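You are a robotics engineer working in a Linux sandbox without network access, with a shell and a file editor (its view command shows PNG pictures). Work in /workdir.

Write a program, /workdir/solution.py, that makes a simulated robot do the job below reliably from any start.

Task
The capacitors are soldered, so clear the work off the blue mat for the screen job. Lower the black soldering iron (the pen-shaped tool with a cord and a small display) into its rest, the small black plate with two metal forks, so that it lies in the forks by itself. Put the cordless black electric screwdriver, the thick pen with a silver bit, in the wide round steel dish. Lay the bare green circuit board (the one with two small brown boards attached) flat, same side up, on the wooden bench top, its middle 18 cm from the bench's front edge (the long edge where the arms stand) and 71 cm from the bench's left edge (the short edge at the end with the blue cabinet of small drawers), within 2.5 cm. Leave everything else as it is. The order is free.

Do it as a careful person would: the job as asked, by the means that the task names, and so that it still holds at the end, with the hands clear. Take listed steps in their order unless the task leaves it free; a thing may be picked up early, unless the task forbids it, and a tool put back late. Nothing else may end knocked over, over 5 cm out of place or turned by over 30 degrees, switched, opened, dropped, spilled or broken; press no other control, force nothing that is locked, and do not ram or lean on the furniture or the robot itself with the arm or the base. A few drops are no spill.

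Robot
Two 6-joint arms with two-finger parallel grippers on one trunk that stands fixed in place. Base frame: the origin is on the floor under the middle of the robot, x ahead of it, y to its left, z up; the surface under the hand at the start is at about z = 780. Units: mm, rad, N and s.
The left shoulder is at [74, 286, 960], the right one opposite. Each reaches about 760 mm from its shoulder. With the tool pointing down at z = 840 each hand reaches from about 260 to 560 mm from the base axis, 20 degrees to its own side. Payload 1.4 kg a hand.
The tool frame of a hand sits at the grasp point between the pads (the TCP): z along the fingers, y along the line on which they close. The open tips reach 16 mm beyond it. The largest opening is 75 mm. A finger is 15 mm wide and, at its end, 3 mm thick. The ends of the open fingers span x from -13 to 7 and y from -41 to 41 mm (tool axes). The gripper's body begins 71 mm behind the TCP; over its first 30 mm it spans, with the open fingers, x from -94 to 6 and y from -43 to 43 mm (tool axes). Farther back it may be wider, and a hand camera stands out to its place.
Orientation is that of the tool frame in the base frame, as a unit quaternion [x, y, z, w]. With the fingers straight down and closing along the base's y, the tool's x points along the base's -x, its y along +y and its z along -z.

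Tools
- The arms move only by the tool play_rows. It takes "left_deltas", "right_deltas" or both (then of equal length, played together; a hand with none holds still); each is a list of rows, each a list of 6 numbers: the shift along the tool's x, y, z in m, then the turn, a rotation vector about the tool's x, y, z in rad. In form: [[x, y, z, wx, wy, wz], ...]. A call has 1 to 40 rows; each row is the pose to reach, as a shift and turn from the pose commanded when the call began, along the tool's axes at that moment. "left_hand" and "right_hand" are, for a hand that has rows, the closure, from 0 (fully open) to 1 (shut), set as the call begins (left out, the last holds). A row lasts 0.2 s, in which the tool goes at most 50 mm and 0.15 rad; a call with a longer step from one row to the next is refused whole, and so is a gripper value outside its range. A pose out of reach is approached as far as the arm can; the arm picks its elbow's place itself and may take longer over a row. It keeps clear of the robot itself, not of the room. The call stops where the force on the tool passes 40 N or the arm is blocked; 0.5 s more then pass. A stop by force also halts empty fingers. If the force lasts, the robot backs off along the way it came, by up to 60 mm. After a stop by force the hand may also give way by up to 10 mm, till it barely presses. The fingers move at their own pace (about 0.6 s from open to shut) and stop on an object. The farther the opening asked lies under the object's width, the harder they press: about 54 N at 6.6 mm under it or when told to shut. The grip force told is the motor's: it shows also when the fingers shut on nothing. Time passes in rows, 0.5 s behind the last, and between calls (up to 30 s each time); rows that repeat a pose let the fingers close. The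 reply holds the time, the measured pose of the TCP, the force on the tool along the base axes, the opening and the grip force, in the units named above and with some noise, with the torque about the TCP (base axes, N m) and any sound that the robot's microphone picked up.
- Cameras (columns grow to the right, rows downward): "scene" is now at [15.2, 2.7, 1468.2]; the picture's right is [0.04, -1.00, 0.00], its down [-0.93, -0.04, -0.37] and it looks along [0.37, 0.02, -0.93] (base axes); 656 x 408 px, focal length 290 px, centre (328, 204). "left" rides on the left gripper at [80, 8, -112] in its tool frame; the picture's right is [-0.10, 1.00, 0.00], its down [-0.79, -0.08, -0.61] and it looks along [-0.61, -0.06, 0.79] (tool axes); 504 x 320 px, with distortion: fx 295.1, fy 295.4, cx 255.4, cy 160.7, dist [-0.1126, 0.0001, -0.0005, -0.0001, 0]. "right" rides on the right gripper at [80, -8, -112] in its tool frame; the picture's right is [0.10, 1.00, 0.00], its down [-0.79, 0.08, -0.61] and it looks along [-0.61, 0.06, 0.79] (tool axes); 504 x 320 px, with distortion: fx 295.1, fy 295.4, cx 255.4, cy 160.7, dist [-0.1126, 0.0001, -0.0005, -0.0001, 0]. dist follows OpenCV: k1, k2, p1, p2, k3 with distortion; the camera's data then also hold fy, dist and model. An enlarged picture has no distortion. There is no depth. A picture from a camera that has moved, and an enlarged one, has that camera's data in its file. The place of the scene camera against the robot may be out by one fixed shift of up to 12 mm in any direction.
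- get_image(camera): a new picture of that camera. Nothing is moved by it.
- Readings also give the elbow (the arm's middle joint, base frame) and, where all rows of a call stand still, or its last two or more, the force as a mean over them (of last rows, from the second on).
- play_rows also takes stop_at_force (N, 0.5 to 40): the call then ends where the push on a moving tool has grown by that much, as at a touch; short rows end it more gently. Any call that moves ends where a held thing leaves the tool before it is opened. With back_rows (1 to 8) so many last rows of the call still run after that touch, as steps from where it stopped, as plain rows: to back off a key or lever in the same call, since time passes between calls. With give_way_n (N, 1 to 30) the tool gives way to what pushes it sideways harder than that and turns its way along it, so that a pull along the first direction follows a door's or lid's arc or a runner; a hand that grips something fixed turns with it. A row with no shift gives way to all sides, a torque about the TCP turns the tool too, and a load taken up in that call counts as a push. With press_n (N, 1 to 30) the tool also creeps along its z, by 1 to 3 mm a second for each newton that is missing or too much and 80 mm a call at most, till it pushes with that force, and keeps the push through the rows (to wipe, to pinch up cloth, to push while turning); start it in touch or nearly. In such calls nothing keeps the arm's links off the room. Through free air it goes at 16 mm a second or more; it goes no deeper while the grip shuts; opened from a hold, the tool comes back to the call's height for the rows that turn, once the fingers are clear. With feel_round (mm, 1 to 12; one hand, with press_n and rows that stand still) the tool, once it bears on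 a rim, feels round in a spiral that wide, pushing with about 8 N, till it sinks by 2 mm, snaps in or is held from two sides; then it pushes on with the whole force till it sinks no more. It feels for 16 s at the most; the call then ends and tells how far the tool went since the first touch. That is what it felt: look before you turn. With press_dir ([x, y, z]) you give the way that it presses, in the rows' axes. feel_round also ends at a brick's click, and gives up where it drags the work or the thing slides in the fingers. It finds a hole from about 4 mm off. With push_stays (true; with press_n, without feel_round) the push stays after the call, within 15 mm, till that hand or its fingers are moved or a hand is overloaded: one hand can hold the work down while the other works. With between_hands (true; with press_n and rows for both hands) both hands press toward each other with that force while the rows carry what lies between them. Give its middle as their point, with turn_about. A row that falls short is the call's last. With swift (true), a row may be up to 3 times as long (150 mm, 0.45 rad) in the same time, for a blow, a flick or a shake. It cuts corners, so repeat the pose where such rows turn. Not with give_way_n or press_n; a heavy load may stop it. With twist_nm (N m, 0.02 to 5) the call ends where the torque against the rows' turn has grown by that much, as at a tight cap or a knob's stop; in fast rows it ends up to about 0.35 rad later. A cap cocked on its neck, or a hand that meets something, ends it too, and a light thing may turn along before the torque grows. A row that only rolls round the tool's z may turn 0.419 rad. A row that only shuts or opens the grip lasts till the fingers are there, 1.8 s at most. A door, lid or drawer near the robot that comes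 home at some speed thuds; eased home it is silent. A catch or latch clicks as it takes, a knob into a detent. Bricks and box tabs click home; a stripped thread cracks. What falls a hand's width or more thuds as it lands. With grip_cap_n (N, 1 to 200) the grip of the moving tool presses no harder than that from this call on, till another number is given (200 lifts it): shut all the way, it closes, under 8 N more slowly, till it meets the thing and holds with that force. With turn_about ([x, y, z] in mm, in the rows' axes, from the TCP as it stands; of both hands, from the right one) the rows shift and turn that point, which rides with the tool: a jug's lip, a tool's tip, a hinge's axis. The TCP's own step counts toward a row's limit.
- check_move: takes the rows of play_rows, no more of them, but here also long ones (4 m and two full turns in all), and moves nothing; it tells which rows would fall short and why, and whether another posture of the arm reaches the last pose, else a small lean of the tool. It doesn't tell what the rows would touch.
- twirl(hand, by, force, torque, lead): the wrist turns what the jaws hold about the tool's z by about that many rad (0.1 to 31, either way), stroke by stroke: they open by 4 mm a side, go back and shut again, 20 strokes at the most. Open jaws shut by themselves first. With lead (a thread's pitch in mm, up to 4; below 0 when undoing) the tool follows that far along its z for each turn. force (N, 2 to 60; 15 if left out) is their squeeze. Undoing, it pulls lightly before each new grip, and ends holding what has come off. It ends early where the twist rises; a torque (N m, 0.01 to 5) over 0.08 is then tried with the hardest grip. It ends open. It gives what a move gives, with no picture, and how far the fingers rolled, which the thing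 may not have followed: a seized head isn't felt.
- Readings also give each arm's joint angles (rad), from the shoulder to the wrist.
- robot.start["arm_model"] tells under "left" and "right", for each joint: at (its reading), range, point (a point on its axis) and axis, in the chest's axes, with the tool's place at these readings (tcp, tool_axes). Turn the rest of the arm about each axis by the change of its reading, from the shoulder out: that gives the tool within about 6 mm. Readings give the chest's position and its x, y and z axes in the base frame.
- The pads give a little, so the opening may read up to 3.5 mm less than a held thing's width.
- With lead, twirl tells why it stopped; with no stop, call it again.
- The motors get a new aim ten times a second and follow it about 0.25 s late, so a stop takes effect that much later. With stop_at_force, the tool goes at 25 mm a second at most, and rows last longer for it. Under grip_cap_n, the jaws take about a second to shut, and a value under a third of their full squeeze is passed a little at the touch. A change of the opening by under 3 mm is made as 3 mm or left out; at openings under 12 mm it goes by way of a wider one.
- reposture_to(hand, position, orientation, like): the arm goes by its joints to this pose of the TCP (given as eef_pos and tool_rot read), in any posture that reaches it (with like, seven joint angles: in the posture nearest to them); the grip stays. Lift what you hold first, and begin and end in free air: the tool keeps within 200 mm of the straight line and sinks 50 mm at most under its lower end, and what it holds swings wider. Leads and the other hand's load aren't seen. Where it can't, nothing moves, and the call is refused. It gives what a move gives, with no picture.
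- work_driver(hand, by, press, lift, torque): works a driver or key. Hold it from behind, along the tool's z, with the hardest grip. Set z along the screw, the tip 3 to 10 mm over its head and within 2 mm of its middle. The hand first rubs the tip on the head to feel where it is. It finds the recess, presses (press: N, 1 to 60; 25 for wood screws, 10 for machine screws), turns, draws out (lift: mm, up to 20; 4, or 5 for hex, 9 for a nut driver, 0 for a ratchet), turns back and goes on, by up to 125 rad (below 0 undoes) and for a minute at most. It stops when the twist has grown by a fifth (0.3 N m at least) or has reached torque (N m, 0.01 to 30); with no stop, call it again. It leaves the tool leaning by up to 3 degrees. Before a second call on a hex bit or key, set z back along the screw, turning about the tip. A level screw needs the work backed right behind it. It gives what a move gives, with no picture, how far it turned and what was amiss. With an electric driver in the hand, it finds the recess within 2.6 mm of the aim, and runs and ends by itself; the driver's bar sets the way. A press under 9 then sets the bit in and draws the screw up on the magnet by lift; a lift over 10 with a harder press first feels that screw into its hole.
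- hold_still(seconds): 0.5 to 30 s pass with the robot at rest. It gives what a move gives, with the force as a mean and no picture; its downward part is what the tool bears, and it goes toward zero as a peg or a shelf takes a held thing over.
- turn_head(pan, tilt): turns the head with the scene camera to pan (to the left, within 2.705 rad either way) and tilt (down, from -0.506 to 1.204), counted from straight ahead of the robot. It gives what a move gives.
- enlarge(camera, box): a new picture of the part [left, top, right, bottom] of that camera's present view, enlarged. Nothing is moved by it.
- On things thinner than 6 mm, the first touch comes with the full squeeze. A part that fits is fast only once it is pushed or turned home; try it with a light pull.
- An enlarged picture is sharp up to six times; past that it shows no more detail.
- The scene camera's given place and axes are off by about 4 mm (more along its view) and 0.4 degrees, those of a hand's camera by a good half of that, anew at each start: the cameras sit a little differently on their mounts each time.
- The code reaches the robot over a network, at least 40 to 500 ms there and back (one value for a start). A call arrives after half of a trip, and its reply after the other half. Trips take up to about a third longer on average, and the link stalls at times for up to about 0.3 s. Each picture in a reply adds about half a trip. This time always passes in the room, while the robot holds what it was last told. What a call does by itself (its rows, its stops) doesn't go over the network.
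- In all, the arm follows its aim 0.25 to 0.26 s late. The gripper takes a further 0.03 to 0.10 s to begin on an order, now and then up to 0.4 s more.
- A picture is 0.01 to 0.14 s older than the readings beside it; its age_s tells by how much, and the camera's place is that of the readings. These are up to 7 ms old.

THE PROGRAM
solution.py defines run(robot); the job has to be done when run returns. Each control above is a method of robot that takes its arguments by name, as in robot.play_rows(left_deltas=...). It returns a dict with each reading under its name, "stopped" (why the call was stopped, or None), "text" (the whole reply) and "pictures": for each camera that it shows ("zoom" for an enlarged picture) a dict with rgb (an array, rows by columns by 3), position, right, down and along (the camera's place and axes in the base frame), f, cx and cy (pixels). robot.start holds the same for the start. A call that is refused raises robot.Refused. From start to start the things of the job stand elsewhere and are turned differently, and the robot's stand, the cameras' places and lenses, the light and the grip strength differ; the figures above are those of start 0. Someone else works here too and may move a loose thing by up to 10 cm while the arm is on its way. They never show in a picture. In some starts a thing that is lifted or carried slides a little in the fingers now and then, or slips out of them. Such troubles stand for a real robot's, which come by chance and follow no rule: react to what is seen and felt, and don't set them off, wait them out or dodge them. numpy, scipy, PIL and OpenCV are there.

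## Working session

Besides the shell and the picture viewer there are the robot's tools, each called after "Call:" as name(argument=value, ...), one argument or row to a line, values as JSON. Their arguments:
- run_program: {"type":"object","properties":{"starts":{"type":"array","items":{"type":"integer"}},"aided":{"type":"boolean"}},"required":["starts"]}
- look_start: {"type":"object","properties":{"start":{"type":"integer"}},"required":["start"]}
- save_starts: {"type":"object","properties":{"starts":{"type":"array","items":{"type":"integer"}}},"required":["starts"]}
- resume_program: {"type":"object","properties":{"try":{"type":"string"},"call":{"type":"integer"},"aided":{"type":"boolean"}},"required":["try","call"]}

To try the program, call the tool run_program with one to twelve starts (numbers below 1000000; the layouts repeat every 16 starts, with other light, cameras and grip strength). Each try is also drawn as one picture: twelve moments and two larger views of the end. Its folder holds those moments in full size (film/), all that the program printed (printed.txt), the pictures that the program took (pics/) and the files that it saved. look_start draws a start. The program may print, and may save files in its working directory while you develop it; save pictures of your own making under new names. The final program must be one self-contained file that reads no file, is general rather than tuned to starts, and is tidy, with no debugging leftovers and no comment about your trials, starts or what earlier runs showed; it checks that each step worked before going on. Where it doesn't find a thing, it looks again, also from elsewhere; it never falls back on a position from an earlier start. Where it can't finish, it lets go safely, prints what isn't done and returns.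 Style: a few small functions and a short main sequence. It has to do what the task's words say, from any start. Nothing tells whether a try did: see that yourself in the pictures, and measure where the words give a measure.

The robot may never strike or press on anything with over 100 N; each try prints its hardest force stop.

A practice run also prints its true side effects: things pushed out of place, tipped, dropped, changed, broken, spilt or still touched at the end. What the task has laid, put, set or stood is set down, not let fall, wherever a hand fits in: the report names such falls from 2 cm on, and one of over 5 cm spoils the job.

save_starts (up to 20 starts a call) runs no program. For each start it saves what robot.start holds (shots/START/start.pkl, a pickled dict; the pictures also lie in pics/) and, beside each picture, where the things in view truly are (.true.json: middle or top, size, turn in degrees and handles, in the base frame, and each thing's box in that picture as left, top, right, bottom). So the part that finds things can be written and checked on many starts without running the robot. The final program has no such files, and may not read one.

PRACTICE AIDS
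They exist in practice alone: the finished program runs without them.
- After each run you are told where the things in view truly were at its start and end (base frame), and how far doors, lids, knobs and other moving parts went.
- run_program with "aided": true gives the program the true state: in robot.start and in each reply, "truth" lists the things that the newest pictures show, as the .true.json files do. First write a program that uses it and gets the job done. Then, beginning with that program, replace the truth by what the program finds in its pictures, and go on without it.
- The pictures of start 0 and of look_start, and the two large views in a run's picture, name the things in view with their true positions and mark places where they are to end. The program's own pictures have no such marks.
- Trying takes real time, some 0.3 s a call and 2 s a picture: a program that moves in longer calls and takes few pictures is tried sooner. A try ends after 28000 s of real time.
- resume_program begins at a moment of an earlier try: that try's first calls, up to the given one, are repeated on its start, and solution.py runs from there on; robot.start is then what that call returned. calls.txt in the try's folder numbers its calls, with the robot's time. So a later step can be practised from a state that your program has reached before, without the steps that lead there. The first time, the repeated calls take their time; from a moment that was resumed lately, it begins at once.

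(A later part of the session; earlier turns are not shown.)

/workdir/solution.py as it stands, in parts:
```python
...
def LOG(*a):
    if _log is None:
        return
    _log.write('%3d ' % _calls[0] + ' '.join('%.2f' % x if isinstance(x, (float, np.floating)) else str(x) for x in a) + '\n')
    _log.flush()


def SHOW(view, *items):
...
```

```bash
cd /workdir && cat src/3_arm.py
```

```text
# ---------------------------------------------------------------- arms

JOINTS = [0, 1, 3, 4, 5, 6]
FRICTION = np.array([3, 13, 4.5, 2.5, 3, 4.5]) / 1000    # rad by which each joint trails its aim
SAG = np.array([0, 3, 0, 1.5, 0, 0]) / 1000              # rad by which it gives way to the arm's weight
STRAIGHTEST_ELBOW = 0.53
FULL_OPENING = 75.0
GRIP_FORCE = 35.0
FINGERTIP = (6, 0, 16)             # the lowest corner of the fingers, in the tool frame


def pointing(yaw=0.0, pitch=0.0, roll=0.0):
    """A hand that points down, leans by pitch toward the direction yaw and by roll to the side of it."""
    return pose(yaw=yaw) @ pose(roll=roll) @ pose(pitch=180 - pitch)


class Arm:
    """An arm that learns from its camera by how much its joint readings are off."""

    def __init__(self, robot, side):
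        self.robot, self.side, self.sign = robot, side, 1 if side == "left" else -1
        start, model = robot.start, robot.start["arm_model"][side]
        self.chest = rigid(np.array(start["chest axes"]).T, start["chest position"])
        self.at, self.range, self.pivots, self.axes = (np.array(model[key])[JOINTS] for key in ("at", "range", "point", "axis"))
        self.tool = rigid(np.array(model["tool_axes"]).T, model["tcp"])
        self.offsets = np.zeros(9)                       # of the six joints, then of the plan against the base
        self.doubt = np.diag([0.035] * 6 + [10] * 3) ** 2
        self.lag = np.zeros(6)                           # how far each joint that has stuck is behind its aim
        self.note(start)
        self.command = self.pose
        picture = start["pictures"][side]
        self.gains = white_balance(picture)
        self.mount = self.given_mount = inverse(self.pose) @ camera_pose(picture)
        self.home, self.ready = (pose((x, y * self.sign, 1000)) @ pointing() for x, y in ((150, 500), (350, 320)))

    def forward(self, joints):
        """The tool's pose at these joint angles, and its twist per radian of each joint."""
        frame, axes, pivots = self.chest, [], []
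        turns = Rotation.from_rotvec(self.axes * (joints - self.at)[:, None]).as_matrix()
        for axis, pivot, turn in zip(self.axes, self.pivots, turns):
            axes.append(frame[:3, :3] @ axis)
            pivots.append(place(frame, pivot))
            frame = frame @ rigid(turn, pivot - turn @ pivot)
        frame = frame @ self.tool
        return frame, np.c_[np.cross(axes, frame[:3, 3] - pivots), axes].T

    def backward(self, goal, joints):
        """The joint angles near the given ones that bring the tool to the goal, or None."""
        scale = np.array([1, 1, 1, 300, 300, 300])
        for _ in range(25):
            frame, effect = self.forward(joints)
            miss, effect = twist_to(frame, goal) * scale, effect * scale[:, None]
            if np.abs(miss).max() < 0.05:
                return joints
            change = np.linalg.solve(effect.T @ effect + 10 * np.eye(6), effect.T @ miss)
            joints = joints + change * min(1, 0.5 / np.abs(change).max())
        return None

    def joints_for(self, goal):
        """The joint readings at which the hand truly is at the goal, or None."""
        joints = self.backward(shifted(goal, -self.offsets[6:]), np.array([0, 0.6, 1.2, 1.2, 1.57, 0]))
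        return None if joints is None else joints - self.offsets[:6]

    def reaches(self, goal, margin):
        """Whether the hand gets to the goal within the joints' ranges, with the elbow bent by the margin to spare."""
        joints = self.joints_for(goal)
        if joints is None or joints[2] < STRAIGHTEST_ELBOW + margin:
            return False
        return (joints > self.range[:, 0] + 0.06).all() and (joints < self.range[:, 1] - 0.06).all()

    def row_to(self, joints):
        """The shift and turn from the commanded pose to that of these joint readings, as the robot takes them."""
        shift, turn = twist_to(self.command, self.forward(joints)[0]).reshape(2, 3) @ self.command[:3, :3]
        return np.r_[shift / 1000, turn]

    def passes(self, goals):
        """Whether the hand can go through these poses without meeting the robot itself."""
        way = [self.joints_for(goal) for goal in (self.ready, *goals, self.ready)]
        if any(joints is None for joints in way):
            return False
        reply = self.robot.check_move(**{f"{self.side}_deltas": [self.row_to(joints).tolist() for joints in way]})
        LOG('  check', reply["text"][:150])
        return "fall short" not in reply["text"]

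    @property
    def pose(self):
        return shifted(self.forward(self.joints + self.offsets[:6])[0], self.offsets[6:])

    def note(self, reply):
        """Takes over the readings of a reply."""
        read = rigid(Rotation.from_quat(reply[f"{self.side}_tool_rot"]).as_matrix(), reply[f"{self.side}_eef_pos"])
        self.settle(read, np.array(reply[f"{self.side}_joint angles"])[JOINTS])
        self.gap = reply[f"{self.side}_finger_gap"]

    def settle(self, read, joints):
        exact = self.backward(read, joints)
        self.joints = joints if exact is None else exact

    def play(self, rows, **options):
        """Plays the rows and keeps track of the commanded pose."""
        try:
            reply = self.robot.play_rows(**{f"{self.side}_deltas": rows.tolist()}, **options)
        except self.robot.Refused as why:
            raise Trouble(f"a move was refused ({why})") from why
        self.note(reply)
        self.command = self.command @ twisted(np.eye(4), rows[-1] * [1000, 1000, 1000, 1, 1, 1])
        if reply["stopped"] or "out of reach" in reply["text"]:
            self.command = self.forward(self.joints)[0]
        return reply["stopped"]

    def step(self, goal):
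        """One straight move, with each joint's aim set past the goal by its friction."""
        target, before = self.joints_for(goal), self.joints
        require(target is not None, "it is out of reach")
        way = np.sign(target - before) * (np.abs(target - before) > 0.0012)
        aim = target + way * np.maximum(FRICTION, way * self.lag)
        row = self.row_to(aim - SAG)
        length, angle = 1000 * norm(row[:3]), norm(row[3:])
        count = min(int(max(length / 20, angle / 0.07, length ** 0.5 / 1.5)) + 1, 39)
        eased = np.sin(np.linspace(0, np.pi / 2, count + 1)[1:]) ** 2
        stopped = self.play(np.outer([*eased, 1], row))
        stuck = (way != 0) & (way * (self.joints - before) < 0.5 * np.abs(target - before)) & (not stopped)
        self.lag = np.where(stuck, aim - self.joints, 0)
        LOG('    step', goal[:3, 3], 'miss', twist_to(goal, self.pose) * [1, 1, 1, 57, 57, 57], 'gap', self.gap, stopped or '')
        require(not stopped, f"the move was stopped ({stopped})")
        require(norm(self.pose[:3, 3] - goal[:3, 3]) < 30, "the arm was held back")

    def move(self, goal):
        """Goes to the goal, and corrects if it ends far off."""
        for _ in range(3):
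            self.step(goal)
            if norm(twist_to(self.pose, goal) * [1, 1, 1, 100, 100, 100]) < 5:
                break

    def creep(self, goal):
        """Goes to the goal in short steps, till it is there or touches something; gives the way left."""
        direction = unit(goal[:3, 3] - self.pose[:3, 3])
        left, pressed = norm(goal[:3, 3] - self.pose[:3, 3]), 0.0
        for _ in range(25):
            stride = min(left, 5.0)
            self.step(shifted(goal, (stride - left) * direction))
            gained = left - (goal[:3, 3] - self.pose[:3, 3]) @ direction
            left, pressed = left - gained, pressed + max(stride - gained, 2) if gained < 0.4 * stride else 0.0
            if left < 1.2 or pressed > 9:
                break
        return left

    def grip(self, gap):
        """Opens the fingers to the gap; at 0 they hold what is between them."""
        closure = float(np.clip(1 - gap / FULL_OPENING, 0, 1))
        self.play(np.zeros((8 if gap == 0 else 3, 6)), grip_cap_n=GRIP_FORCE, **{f"{self.side}_hand": closure})
        LOG('  grip', gap, '->', self.gap)

    def go(self, goal):
        """A long move through the air, which swings round the shoulder on the way from or to the home pose."""
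        if (self.pose[0, 3] < 200) != (goal[0, 3] < 200):
            self.step(self.ready)
        self.step(goal)

    def park(self):
        if norm(self.pose[:3, 3] - self.home[:3, 3]) > 40:
            self.go(self.home)

    def look(self):
        """A new view from the hand's camera."""
        picture = self.robot.get_image(camera=self.side)["pictures"][self.side]
        self.settle(camera_pose(picture) @ inverse(self.given_mount), self.joints)
        return self.view(picture)

    def view(self, picture):
        """The picture as a view from where the hand is, with the gripper marked as hidden."""
        view = View(picture, self.gains, self.pose @ self.mount)
        tip = [(7.5, -1, 17.5), (7.5, 5.5, 17), (7.5, 10, -13), (-5, -1, 17), (-15, -1, 7), (-40, -1, -28), (-40, -1, -70)]
        base = [(7.5, 10, -13), (7.5, 29, -55), (7.5, 29, -75), (-40, -1, -70), (-40, -1, -28)]
        for side, piece in itertools.product((1, -1), (tip, base)):
            corners = view.pixels(place(self.pose, (np.array(piece) + [0, self.gap / 2, 0]) * [1, side, 1]))
            cv2.fillConvexPoly(view.hidden, cv2.convexHull(corners.round().astype(np.int32)), 1)
        view.hidden[int(view.pixels(place(self.pose, (7, 0, -57)))[1]):] = 1
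        return view

    def find_fingers(self):
        """Corrects the camera's place on the hand by where it sees the open fingers."""
        view = self.look()
        view.hidden[:], view.camera = 0, self.mount
        fingers, share = fit(FINGERS, FINGERS_IN_TOOL, [view], np.array([4, 4, 4, 0.01, 0.01, 0.01]), 6)
        LOG('fingers', self.side, fingers[:3, 3], share)
        if share > 0.7:
            self.mount = shifted(self.mount, -fingers[:3, 3])

    def locate(self, plan, view, joints):
        """Corrects the offsets by a view that was taken at these joint readings, if it matches the plan."""
        frame, effect = self.forward(joints + self.offsets[:6])
        frame, effect = shifted(frame, self.offsets[6:]), np.c_[effect, np.eye(6, 3)]
        view.camera = frame @ self.mount
        if plan.locate(view):
            miss = twist_to(frame, view.camera @ inverse(self.mount))
            LOG('  locate', self.side, miss * [1, 1, 1, 57, 57, 57])
            self.doubt += np.diag([0.004] * 6 + [1] * 3) ** 2
            gain = self.doubt @ effect.T @ inverse(effect @ self.doubt @ effect.T + np.diag([0.5] * 3 + [0.003] * 3) ** 2)
            self.offsets += gain @ miss
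            self.doubt -= gain @ effect @ self.doubt
            view.camera = shifted(self.forward(joints + self.offsets[:6])[0], self.offsets[6:]) @ self.mount
        return view

    def look_at(self, plan):
        """A new view from the hand's camera, with the hand's pose corrected by it."""
        view = self.look()
        return self.locate(plan, view, self.joints)
```

```bash
cd /workdir && cat src/4_job.py; cat dev/hook.py dev/build.sh
```

```text
# ---------------------------------------------------------------- where the things go

FORK_TOP, IN_FORKS = TOP + 44, 32.0          # the second is the height of the iron's axis over the bench
DISH_RADIUS = 75.0
BOARD_CORNERS = [(47, -42), (47, 44), (-34, 44), (-80, 8), (-104, -48), (47, -42)]      # with the brown boards


def clearance(bench, points, holders=(DISH, REST)):
    """How far outside the dish and the rest the nearest of the points lies, seen from above."""
    gaps = [norm(np.atleast_2d(points)[:, :2] - bench.find(holder)[:2, 3], axis=1).min() - (DISH_RADIUS if holder is DISH else 60)
            for holder in holders if bench.find(holder) is not None]
    return min(gaps, default=np.inf)


def board_rim(frame):
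    return place(frame, np.array(edge(GREEN, *[(x, y, 0) for x, y in BOARD_CORNERS], spacing=8))[:, :3])


def board_goals(bench, frame):
    """Poses at the board's place that keep it off other things, the least turned first."""
    if bench.spot is None:
        bench.measure_spot()
    points = place(pose((*bench.spot, TOP)), grid((-150, 150), (-150, 150), 1.0, 0.0))
    free = is_wood(from_above(bench.views, points, 1.0)[0]).astype(np.uint8)
    cv2.fillConvexPoly(free, (board_rim(frame @ np.diag([1.15, 1.15, 1, 1]))[:, :2] - bench.spot + 150)[:, ::-1].astype(np.int32), 1)
    room = cv2.distanceTransform(cv2.morphologyEx(free, cv2.MORPH_CLOSE, np.ones((7, 7))), cv2.DIST_L2, 3)
    goals = []
    for turn, shift in itertools.product(range(-180, 180, 15), [(0, 0), (8, 0), (-8, 0), (0, 8), (0, -8)]):
        goal = pose((*(bench.spot + shift), BOARD.height - 2), yaw_of(frame) + turn)
        cells = (board_rim(goal)[:, :2] - bench.spot + 150).astype(int)
        gap = min(room[cells[:, 0], cells[:, 1]].min(), clearance(bench, board_rim(goal)), 15)
        if gap > 2:
            goals.append((abs(turn) / 30 + norm(shift) / 2 - gap, goal))
    return [goal for _, goal in sorted(goals, key=lambda entry: entry[0])]


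def iron_goals(bench, frame):
    """The pose with the handle on both forks, the cord staying on its side and the tip clear of the dish."""
    rest = max((bench.find(REST) @ pose(yaw=turn) for turn in (0, 180)), key=lambda turned: turned[:3, 0] @ frame[:3, 0])
    goals = [rest @ pose((along, 0, IN_FORKS)) for along in (-26, -23, -20, -17)]
    return [max(goals, key=lambda goal: min(clearance(bench, place(goal, (-107, 0, 0)), [DISH]), 10))]


def leaning_in(dish, yaw):
    """The screwdriver, which is longer than the dish is wide, with its rear end on the bottom and its front on the rim."""
    return pose(dish[:3, 3], yaw) @ pose((58, 0, 17.5), pitch=15) @ pose((-91.5, 0, 0))


def screwdriver_goals(bench, frame):
    """Poses in the dish whose overhanging bit is clear of the rest and the iron, the least turned first."""
    goals = [leaning_in(bench.find(DISH), yaw_of(frame) + turn) for turn in sorted(range(-180, 180, 15), key=abs)]
    return [goal for goal in goals if clearance(bench, place(goal, (-109, 0, 0)), [REST]) > 10]


# ---------------------------------------------------------------- whether they are there

def board_is_placed(bench):
    frame = bench.find(BOARD)
    return frame is not None and bench.spot is not None and norm(frame[:2, 3] - bench.spot) < 14


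def iron_is_placed(bench):
    rest = bench.find(REST)
    if rest is None:
        return False
    guesses = [rest @ pose(yaw=turn) @ pose((along, 0, IN_FORKS)) for turn in (0, 180) for along in (-38, -26, -14)]
    frame, share = best_fit(IRON, guesses, bench.views, LEVEL)
    forks = place(inverse(frame) @ rest, [(-36, 0, 0), (36, 0, 0)])
    LOG('iron placed?', forks.ravel(), share)
    return share > 0.38 and np.abs(forks[:, 1]).max() < 7 and -35 < forks[:, 0].min() < 12


def screwdriver_is_placed(bench):
    dish = bench.find(DISH)
    if dish is None:
        return False
    frame, share = best_fit(SCREWDRIVER, [leaning_in(dish, yaw) for yaw in range(0, 360, 10)], bench.views, RAISED / 3, 10)
    LOG('screwdriver placed?', frame[:3, 3], yaw_of(frame), np.degrees(np.arcsin(frame[2, 0])), share)
    return share > 0.38 and clearance(bench, frame[:3, 3], [DISH]) < -15


# ---------------------------------------------------------------- picking and placing

class Job:
    """One thing to move.  The fingertips go to one of the `spots` in its frame, open to `opening` and close across `width`."""

    def __init__(self, shape, holder, spots, width, opening, goals, is_placed):
        self.shape, self.holder, self.width, self.opening = shape, holder, width, opening
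        self.goals, self.is_placed, self.spots = goals, is_placed, itertools.cycle(spots)
        self.spot, self.round = next(self.spots), shape is not BOARD

    def hold(self, turn, pitch, roll):
        """The hand's pose in the thing's frame."""
        fingertip = pose(self.spot, turn + (0 if self.round else 90)) @ pose((-5, 0, 0))
        return fingertip @ pointing(0, pitch, roll) @ inverse(pose(FINGERTIP))

    def is_held(self, arm):
        return self.width - 5 < arm.gap < self.width + 4


JOBS = [Job(BOARD, None, [(-17.4, y, 1) for y in (3, 12, -6)], 22, 37, board_goals, board_is_placed),
        Job(IRON, REST, [(x, 0, -8.5) for x in (14, 27, 6)], 15, 28, iron_goals, iron_is_placed),
        Job(SCREWDRIVER, DISH, [(x, 0, -6.5) for x in (10, 5, 25)], 16, 28, screwdriver_goals, screwdriver_is_placed)]
TRIES = 7


def look_for(arms, bench, shape):
    """The thing's pose from the survey or, failing that, from the hands' cameras over the bench."""
    for x, arm in itertools.product((430, 300), arms):
        if bench.find(shape) is None:
            arm.go(pose((x, 120 * arm.sign, TOP + 200)) @ pointing(-25 * arm.sign, 25))
            arm.grip(FULL_OPENING)
            bench.find(shape, [arm.look_at(bench.plan)])
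            arm.park()
    require(bench.find(shape) is not None, f"the {shape.name} was not found")
    return bench.find(shape)


def backed(hand, by):
    """The hand drawn back so that its camera has in view what the fingers would grip."""
    return hand @ pose((0.25 * max(by - 25, 0), 0, -by))


def lifted(hand, by):
    """The hand raised, and drawn in a little so that the arm does not stretch farther."""
    return shifted(hand, (*(-0.25 * by * unit(hand[:2, 3])), by))


def can_work(arm, bench, hand, margin):
    """Whether the arm reaches the pose and the air above it, with its camera clear of the things on the bench."""
    camera = (hand @ arm.mount)[:3, 3]
    if camera[2] < TOP + 52 or np.hypot(max(clearance(bench, camera), 0), max(camera[2] - FORK_TOP, 0)) < 30:
        return False
    if not (arm.reaches(hand, margin) and arm.reaches(lifted(hand, 60), margin / 2) and arm.reaches(backed(hand, 70), 0)):
        return False
    return arm.passes([lifted(hand, 60), shifted(hand, (-10, 0, -12)), backed(hand, 25), lifted(backed(hand, 25), 45)])


def choose_grip(arms, bench, job, frame):
    """The arm and the most upright grip with which the thing can be both taken and put down, and where it goes."""
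    goals = job.goals(bench, frame)
    require(goals, "its place is not free")
    rolls = (0, 8, -8, 16, -16, 24, -24) if job.round else (0,)
    grips = sorted(itertools.product((0, 180), range(4, 47, 3), rolls),
                   key=lambda grip: abs(grip[1] - 10) + 2 * abs(grip[2]) + 30 * (job.round and not grip[0]))
    for margin, (turn, pitch, roll), arm in itertools.product((0.36, 0.16), grips, arms):
        if can_work(arm, bench, frame @ job.hold(turn, pitch, roll), margin):
            for goal in goals:
                if can_work(arm, bench, goal @ job.hold(turn, pitch, 0), margin):
                    LOG('choose', arm.side, margin, turn, pitch, roll, goal[:3, 3], yaw_of(goal))
                    return arm, (turn, pitch, roll), goal
    raise Trouble("no hand reaches it")


def raised_guesses(frame, camera):
    """Poses that look like the given one from the camera, with either end lifted."""
    ends = place(frame, [(-80, 0, 0), (80, 0, 0)])
    rays = (camera[:3, 3] - ends) / (camera[2, 3] - ends[:, 2:])
    for lifts in itertools.product((0, 18, 36), repeat=2):
        front, rear = ends + rays * np.array(lifts)[:, None]
        x, y, z = unit(rear - front)
        yield pose((front + rear) / 2, np.degrees(np.arctan2(y, x)), -np.degrees(np.arcsin(z)))


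def refit(job, frame, view):
    """The thing's pose as the hand's camera sees it; a rod keeps its height and its place along its axis."""
    frame, share = fit(job.shape, frame, [view], LEVEL * [0.02 if job.round else 1, 1, 1, 1, 1, 1], 7)
    LOG('refit', frame[:3, 3], yaw_of(frame), np.degrees(np.arcsin(frame[2, 0])), share); SHOW(view, job.shape, frame)
    require(share > job.shape.enough, "it is not where it was seen")
    return frame


def sight(arm, bench, job, frame, grip):
    """Brings the hand over the thing and gives its pose; a rod's height comes from both cameras."""
    arm.go(backed(frame @ job.hold(*grip), 85))
    arm.grip(job.opening)
    view = arm.look_at(bench.plan)
    if job.round:
        frame, _ = best_fit(job.shape, raised_guesses(frame, bench.views[0].camera), [view], RAISED, helpers=bench.views)
    return refit(job, frame, view)


def take(arm, bench, job, frame, grip):
    """Closes the fingers on the thing, after a last look from just above it."""
    for by in (55, 38, 27):
        arm.step(backed(frame @ job.hold(*grip), by))
    hand = refit(job, frame, arm.look_at(bench.plan)) @ job.hold(*grip)
    arm.move(backed(hand, 22))
    left = arm.creep(hand)
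    LOG('down', left); SHOW(arm.look())
    if left > 4.5:
        job.spot = next(job.spots)
        raise Trouble("the fingers met something on their way down")
    arm.step(arm.pose)
    arm.grip(0)
    require(job.is_held(arm), "it is not between the fingers")


def way_over(bench, job, start, goal):
    """The thing's poses on the way to above its goal, no higher than the things in between call for."""
    rims = [board_rim(twisted(start, part * twist_to(start, goal))) for part in np.linspace(0, 1, 9)]
    height = TOP + 38 if not job.round and clearance(bench, np.vstack(rims)) > 12 else FORK_TOP + 27
    return [lifted(start, 18), lifted(start, max(height - start[2, 3], 22)), pose((*goal[:2, 3], height), yaw_of(goal))]


def check_over_goal(arm, bench, job, held):
    """Makes sure that the dish or rest is still below; gives the thing's pose in the tool frame as it is now."""
    view = arm.look_at(bench.plan)
    if job.holder:
        holder, share = fit(job.holder, bench.find(job.holder), [view], LEVEL / 4)
        LOG('holder', twist_to(bench.find(job.holder), holder) * [1, 1, 1, 57, 57, 57], share); SHOW(view, job.holder, holder)
        require(share > 0.4 and norm(holder[:3, 3] - bench.find(job.holder)[:3, 3]) < 8, f"the {job.holder.name} has been moved")
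    slack = np.array([1, 0.01, 1, 0.01, 1, 0.01] if job.round else [0.01, 1, 1, 1, 0.01, 0.01])
    frame, share = fit(job.shape, arm.pose @ held, [view], slack)
    LOG('in hand', twist_to(np.eye(4), inverse(arm.pose @ held) @ frame) * [1, 1, 1, 57, 57, 57], share); SHOW(view, job.shape, frame)
    return inverse(arm.pose) @ frame if share > 0.6 else held


def deliver(arm, bench, job, held, goal):
    """Lowers the held thing onto its goal or, if that cannot be done, back onto where it came from."""
    source, passed = arm.pose, []
    try:
        for stop in way_over(bench, job, source @ held, goal):
            passed.append(stop @ inverse(held))
            arm.step(passed[-1])
            require(job.is_held(arm), "it has slipped out of the fingers")
        hand = goal @ inverse(check_over_goal(arm, bench, job, held))
        arm.move(shifted(hand, (0, 0, 22)))
        left = arm.creep(shifted(hand, (0, 0, -12)))
        LOG('put down: height', left - 12); SHOW(arm.look(), job.shape, arm.pose @ held)
        require(job.is_held(arm), "it has slipped out of the fingers")
        require(3 < left < 24, "it did not come to rest at the height of its place")
    except Trouble:
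        for stop in reversed(passed):
            if job.is_held(arm):
                with contextlib.suppress(Trouble):
                    arm.step(stop)
        if job.is_held(arm):
            arm.creep(lifted(source, -30))
        raise


def withdraw(arm, job):
    """Lets go, draws the fingers out and parks the hand."""
    with contextlib.suppress(Trouble):
        arm.step(arm.pose)
    arm.grip(job.opening)
    hand = arm.pose
    for stop in (backed(hand, 7), backed(hand, 25), lifted(backed(hand, 25), 50)):
        with contextlib.suppress(Trouble):
            arm.step(stop)
    SHOW(arm.look())
    with contextlib.suppress(Trouble):
        arm.park()


def transfer(arms, bench, job):
    if job.holder:
        look_for(arms, bench, job.holder)
    frame = look_for(arms, bench, job.shape)
    arm, grip, _ = choose_grip(arms, bench, job, frame)
    try:
        frame = sight(arm, bench, job, frame, grip)
        _, grip, goal = choose_grip([arm], bench, job, frame)
        take(arm, bench, job, frame, grip)
        deliver(arm, bench, job, inverse(job.hold(*grip[:2], 0)), goal)
    finally:
        withdraw(arm, job)


def prepare(robot):
    """Moves the arms out of the scene camera's view, surveys the bench and calibrates both hands."""
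    arms, bench = [Arm(robot, "right"), Arm(robot, "left")], Bench(robot)
    first = [(arm.view(robot.start["pictures"][arm.side]), arm.joints) for arm in arms]
    for arm in arms:
        arm.park()
        arm.find_fingers()
    bench.survey()
    for arm, (view, joints) in zip(arms, first):
        arm.locate(bench.plan, view, joints)
    return arms, bench


def run(robot):
    arms, bench = prepare(robot)
    done, tried = [], []
    while job := next((job for job in JOBS if job not in done and tried.count(job) < TRIES), None):
        tried.append(job)
        try:
            transfer(arms, bench, job)
            done.append(job)
        except Trouble as why:
            LOG('TROUBLE', why)
            print(f"The {job.shape.name} is not moved yet: {why}.")
            if tried.count(job) == TRIES:
                break
        bench.survey()
        done = [job for job in done if job.is_placed(bench)]
        LOG('DONE', [job.shape.name for job in done])
    for job in JOBS:
        if job not in done and not job.is_placed(bench):
            print(f"Not done: the {job.shape.name} is not in its place.")


# ======== dev hooks
import time as _time, traceback as _tb
np.set_printoptions(precision=1, suppress=True, linewidth=220)
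_log = None
_shown = [0]
_calls = [0]


def LOG(*a):
    if _log is None:
        return
    _log.write('%3d ' % _calls[0] + ' '.join('%.2f' % x if isinstance(x, (float, np.floating)) else str(x) for x in a) + '\n')
    _log.flush()


def SHOW(view, *items):
    if _log is None:
        return
    k = 1.5
    im = cv2.resize(view.rgb.clip(0, 255).astype(np.uint8)[:, :, ::-1], None, fx=k, fy=k, interpolation=cv2.INTER_CUBIC)
    hid = cv2.resize(view.hidden, None, fx=k, fy=k, interpolation=cv2.INTER_NEAREST)
    cv2.drawContours(im, cv2.findContours(hid, cv2.RETR_LIST, cv2.CHAIN_APPROX_SIMPLE)[0], -1, (255, 0, 255), 1)
    for shape, frame in zip(items[::2], items[1::2]):
        for p in (view.pixels(shape.outline(frame, view)) + 0.5) * k - 0.5:
            if abs(p).max() < 1e4:
                cv2.circle(im, (int(round(p[0])), int(round(p[1]))), 1, (0, 0, 255), -1)
    cv2.imwrite('show_%02d_c%03d.jpg' % (_shown[0], _calls[0]), im)
    np.savez('view_%02d_c%03d.npz' % (_shown[0], _calls[0]), rgb=view.rgb.clip(0, 255).astype(np.uint8), hidden=np.packbits(view.hidden), camera=view.camera, focal=view.focal,
             centre=view.centre, bend=view.bend, frames=np.array(items[1::2]), names=np.array([s.name for s in items[::2]]))
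    _shown[0] += 1


class _Spy:
    def __init__(s, robot):
        s._r, s.start, s.Refused = robot, robot.start, robot.Refused
        s._raw = open('raw.txt', 'w')
        s._seen = {}

    def __getattr__(s, name):
        def call(**kw):
            r = getattr(s._r, name)(**kw)
            _calls[0] += 1
            if name in ('get_image', 'enlarge') and r.get('truth'):
                t = r['truth']
                t = t['things'] if isinstance(t, dict) else t
                now = {x['name']: (x.get('centre'), x.get('yaw'), x.get('tilt')) for x in t if x['name'] in ('soldering iron', 'electric screwdriver', 'green circuit board', 'steel parts dish', 'soldering iron rest', 'wire nippers')}
                new = {k: v for k, v in now.items() if s._seen.get(k) != v}
                s._seen.update(new)
                if new:
                    LOG('  TRUTH', new)
            if name == 'play_rows':
                side = 'left' if 'left_deltas' in kw else 'right'
                s._raw.write(repr((_calls[0], side, kw[side + '_deltas'][-1], r[side + '_eef_pos'], r[side + '_tool_rot'], r[side + '_joint angles'],
                                   r[side + '_wrist_force'], r[side + '_finger_gap'], r[side + '_grip_force'], r['stopped'], r['time_s'])) + '\n')
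                s._raw.flush()
                if r['stopped'] or 'sound' in r['text'] or 'short' in r['text']:
                    LOG('!! TEXT', ' | '.join(l for l in r['text'].split('\n') if not l.startswith(('left_', 'right_', 'chest', 'head', 'time'))))
            return r
        return call


_run = run


def run(robot):
    global _log
    _log = open('log.txt', 'w')
    t = _time.time()
    try:
        _run(_Spy(robot))
    except Exception:
        LOG(_tb.format_exc())
        raise
    LOG('real time', _time.time() - t, 'cpu', _time.process_time())
#!/bin/bash
# dev build: sources + hooks -> solution.py
cd /workdir && cat src/*.py dev/hook.py > solution.py && python3 -c "import solution" && rm -rf __pycache__
```

```bash
cd /workdir && cat > dev/final.py <<'EOF'
#!/usr/bin/env python3
"""final build: sources without LOG/SHOW -> solution.py"""
import glob, re, ast, sys
text = ''.join(open(f).read() for f in sorted(glob.glob('/workdir/src/*.py')))
out = []
for line in text.split('\n'):
    if re.match(r'\s*(LOG|SHOW)\(', line):
        continue
    assert 'LOG(' not in line and 'SHOW(' not in line, line
    out.append(line)
text = '\n'.join(out)
tree = ast.parse(text)
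names = [n.id for n in ast.walk(tree) if isinstance(n, ast.Name)] + [n.attr for n in ast.walk(tree) if isinstance(n, ast.Attribute)]
for n in ast.walk(tree):
    if isinstance(n, (ast.FunctionDef, ast.ClassDef)) and n.name not in names and not n.name.startswith('__') and n.name != 'run':
        print('unused def', n.name)
for n in set(names):
    if names.count(n) == 1:
        stores = [m for m in ast.walk(tree) if (isinstance(m, ast.Name) and m.id == n or isinstance(m, ast.Attribute) and m.attr == n) and isinstance(m.ctx, ast.Store)]
        if stores: print('stored only', n, stores[0].lineno)
open(sys.argv[1] if len(sys.argv) > 1 else '/workdir/solution.py', 'w').write(text)
print(len(out), 'lines; longest', max(map(len, out)))
EOF
python3 dev/final.py /tmp/final_try.py; python3 -m pyflakes /tmp/final_try.py 2>&1 | head
```

```text
946 lines; longest 164
python3.13: No module named pyflakes
```

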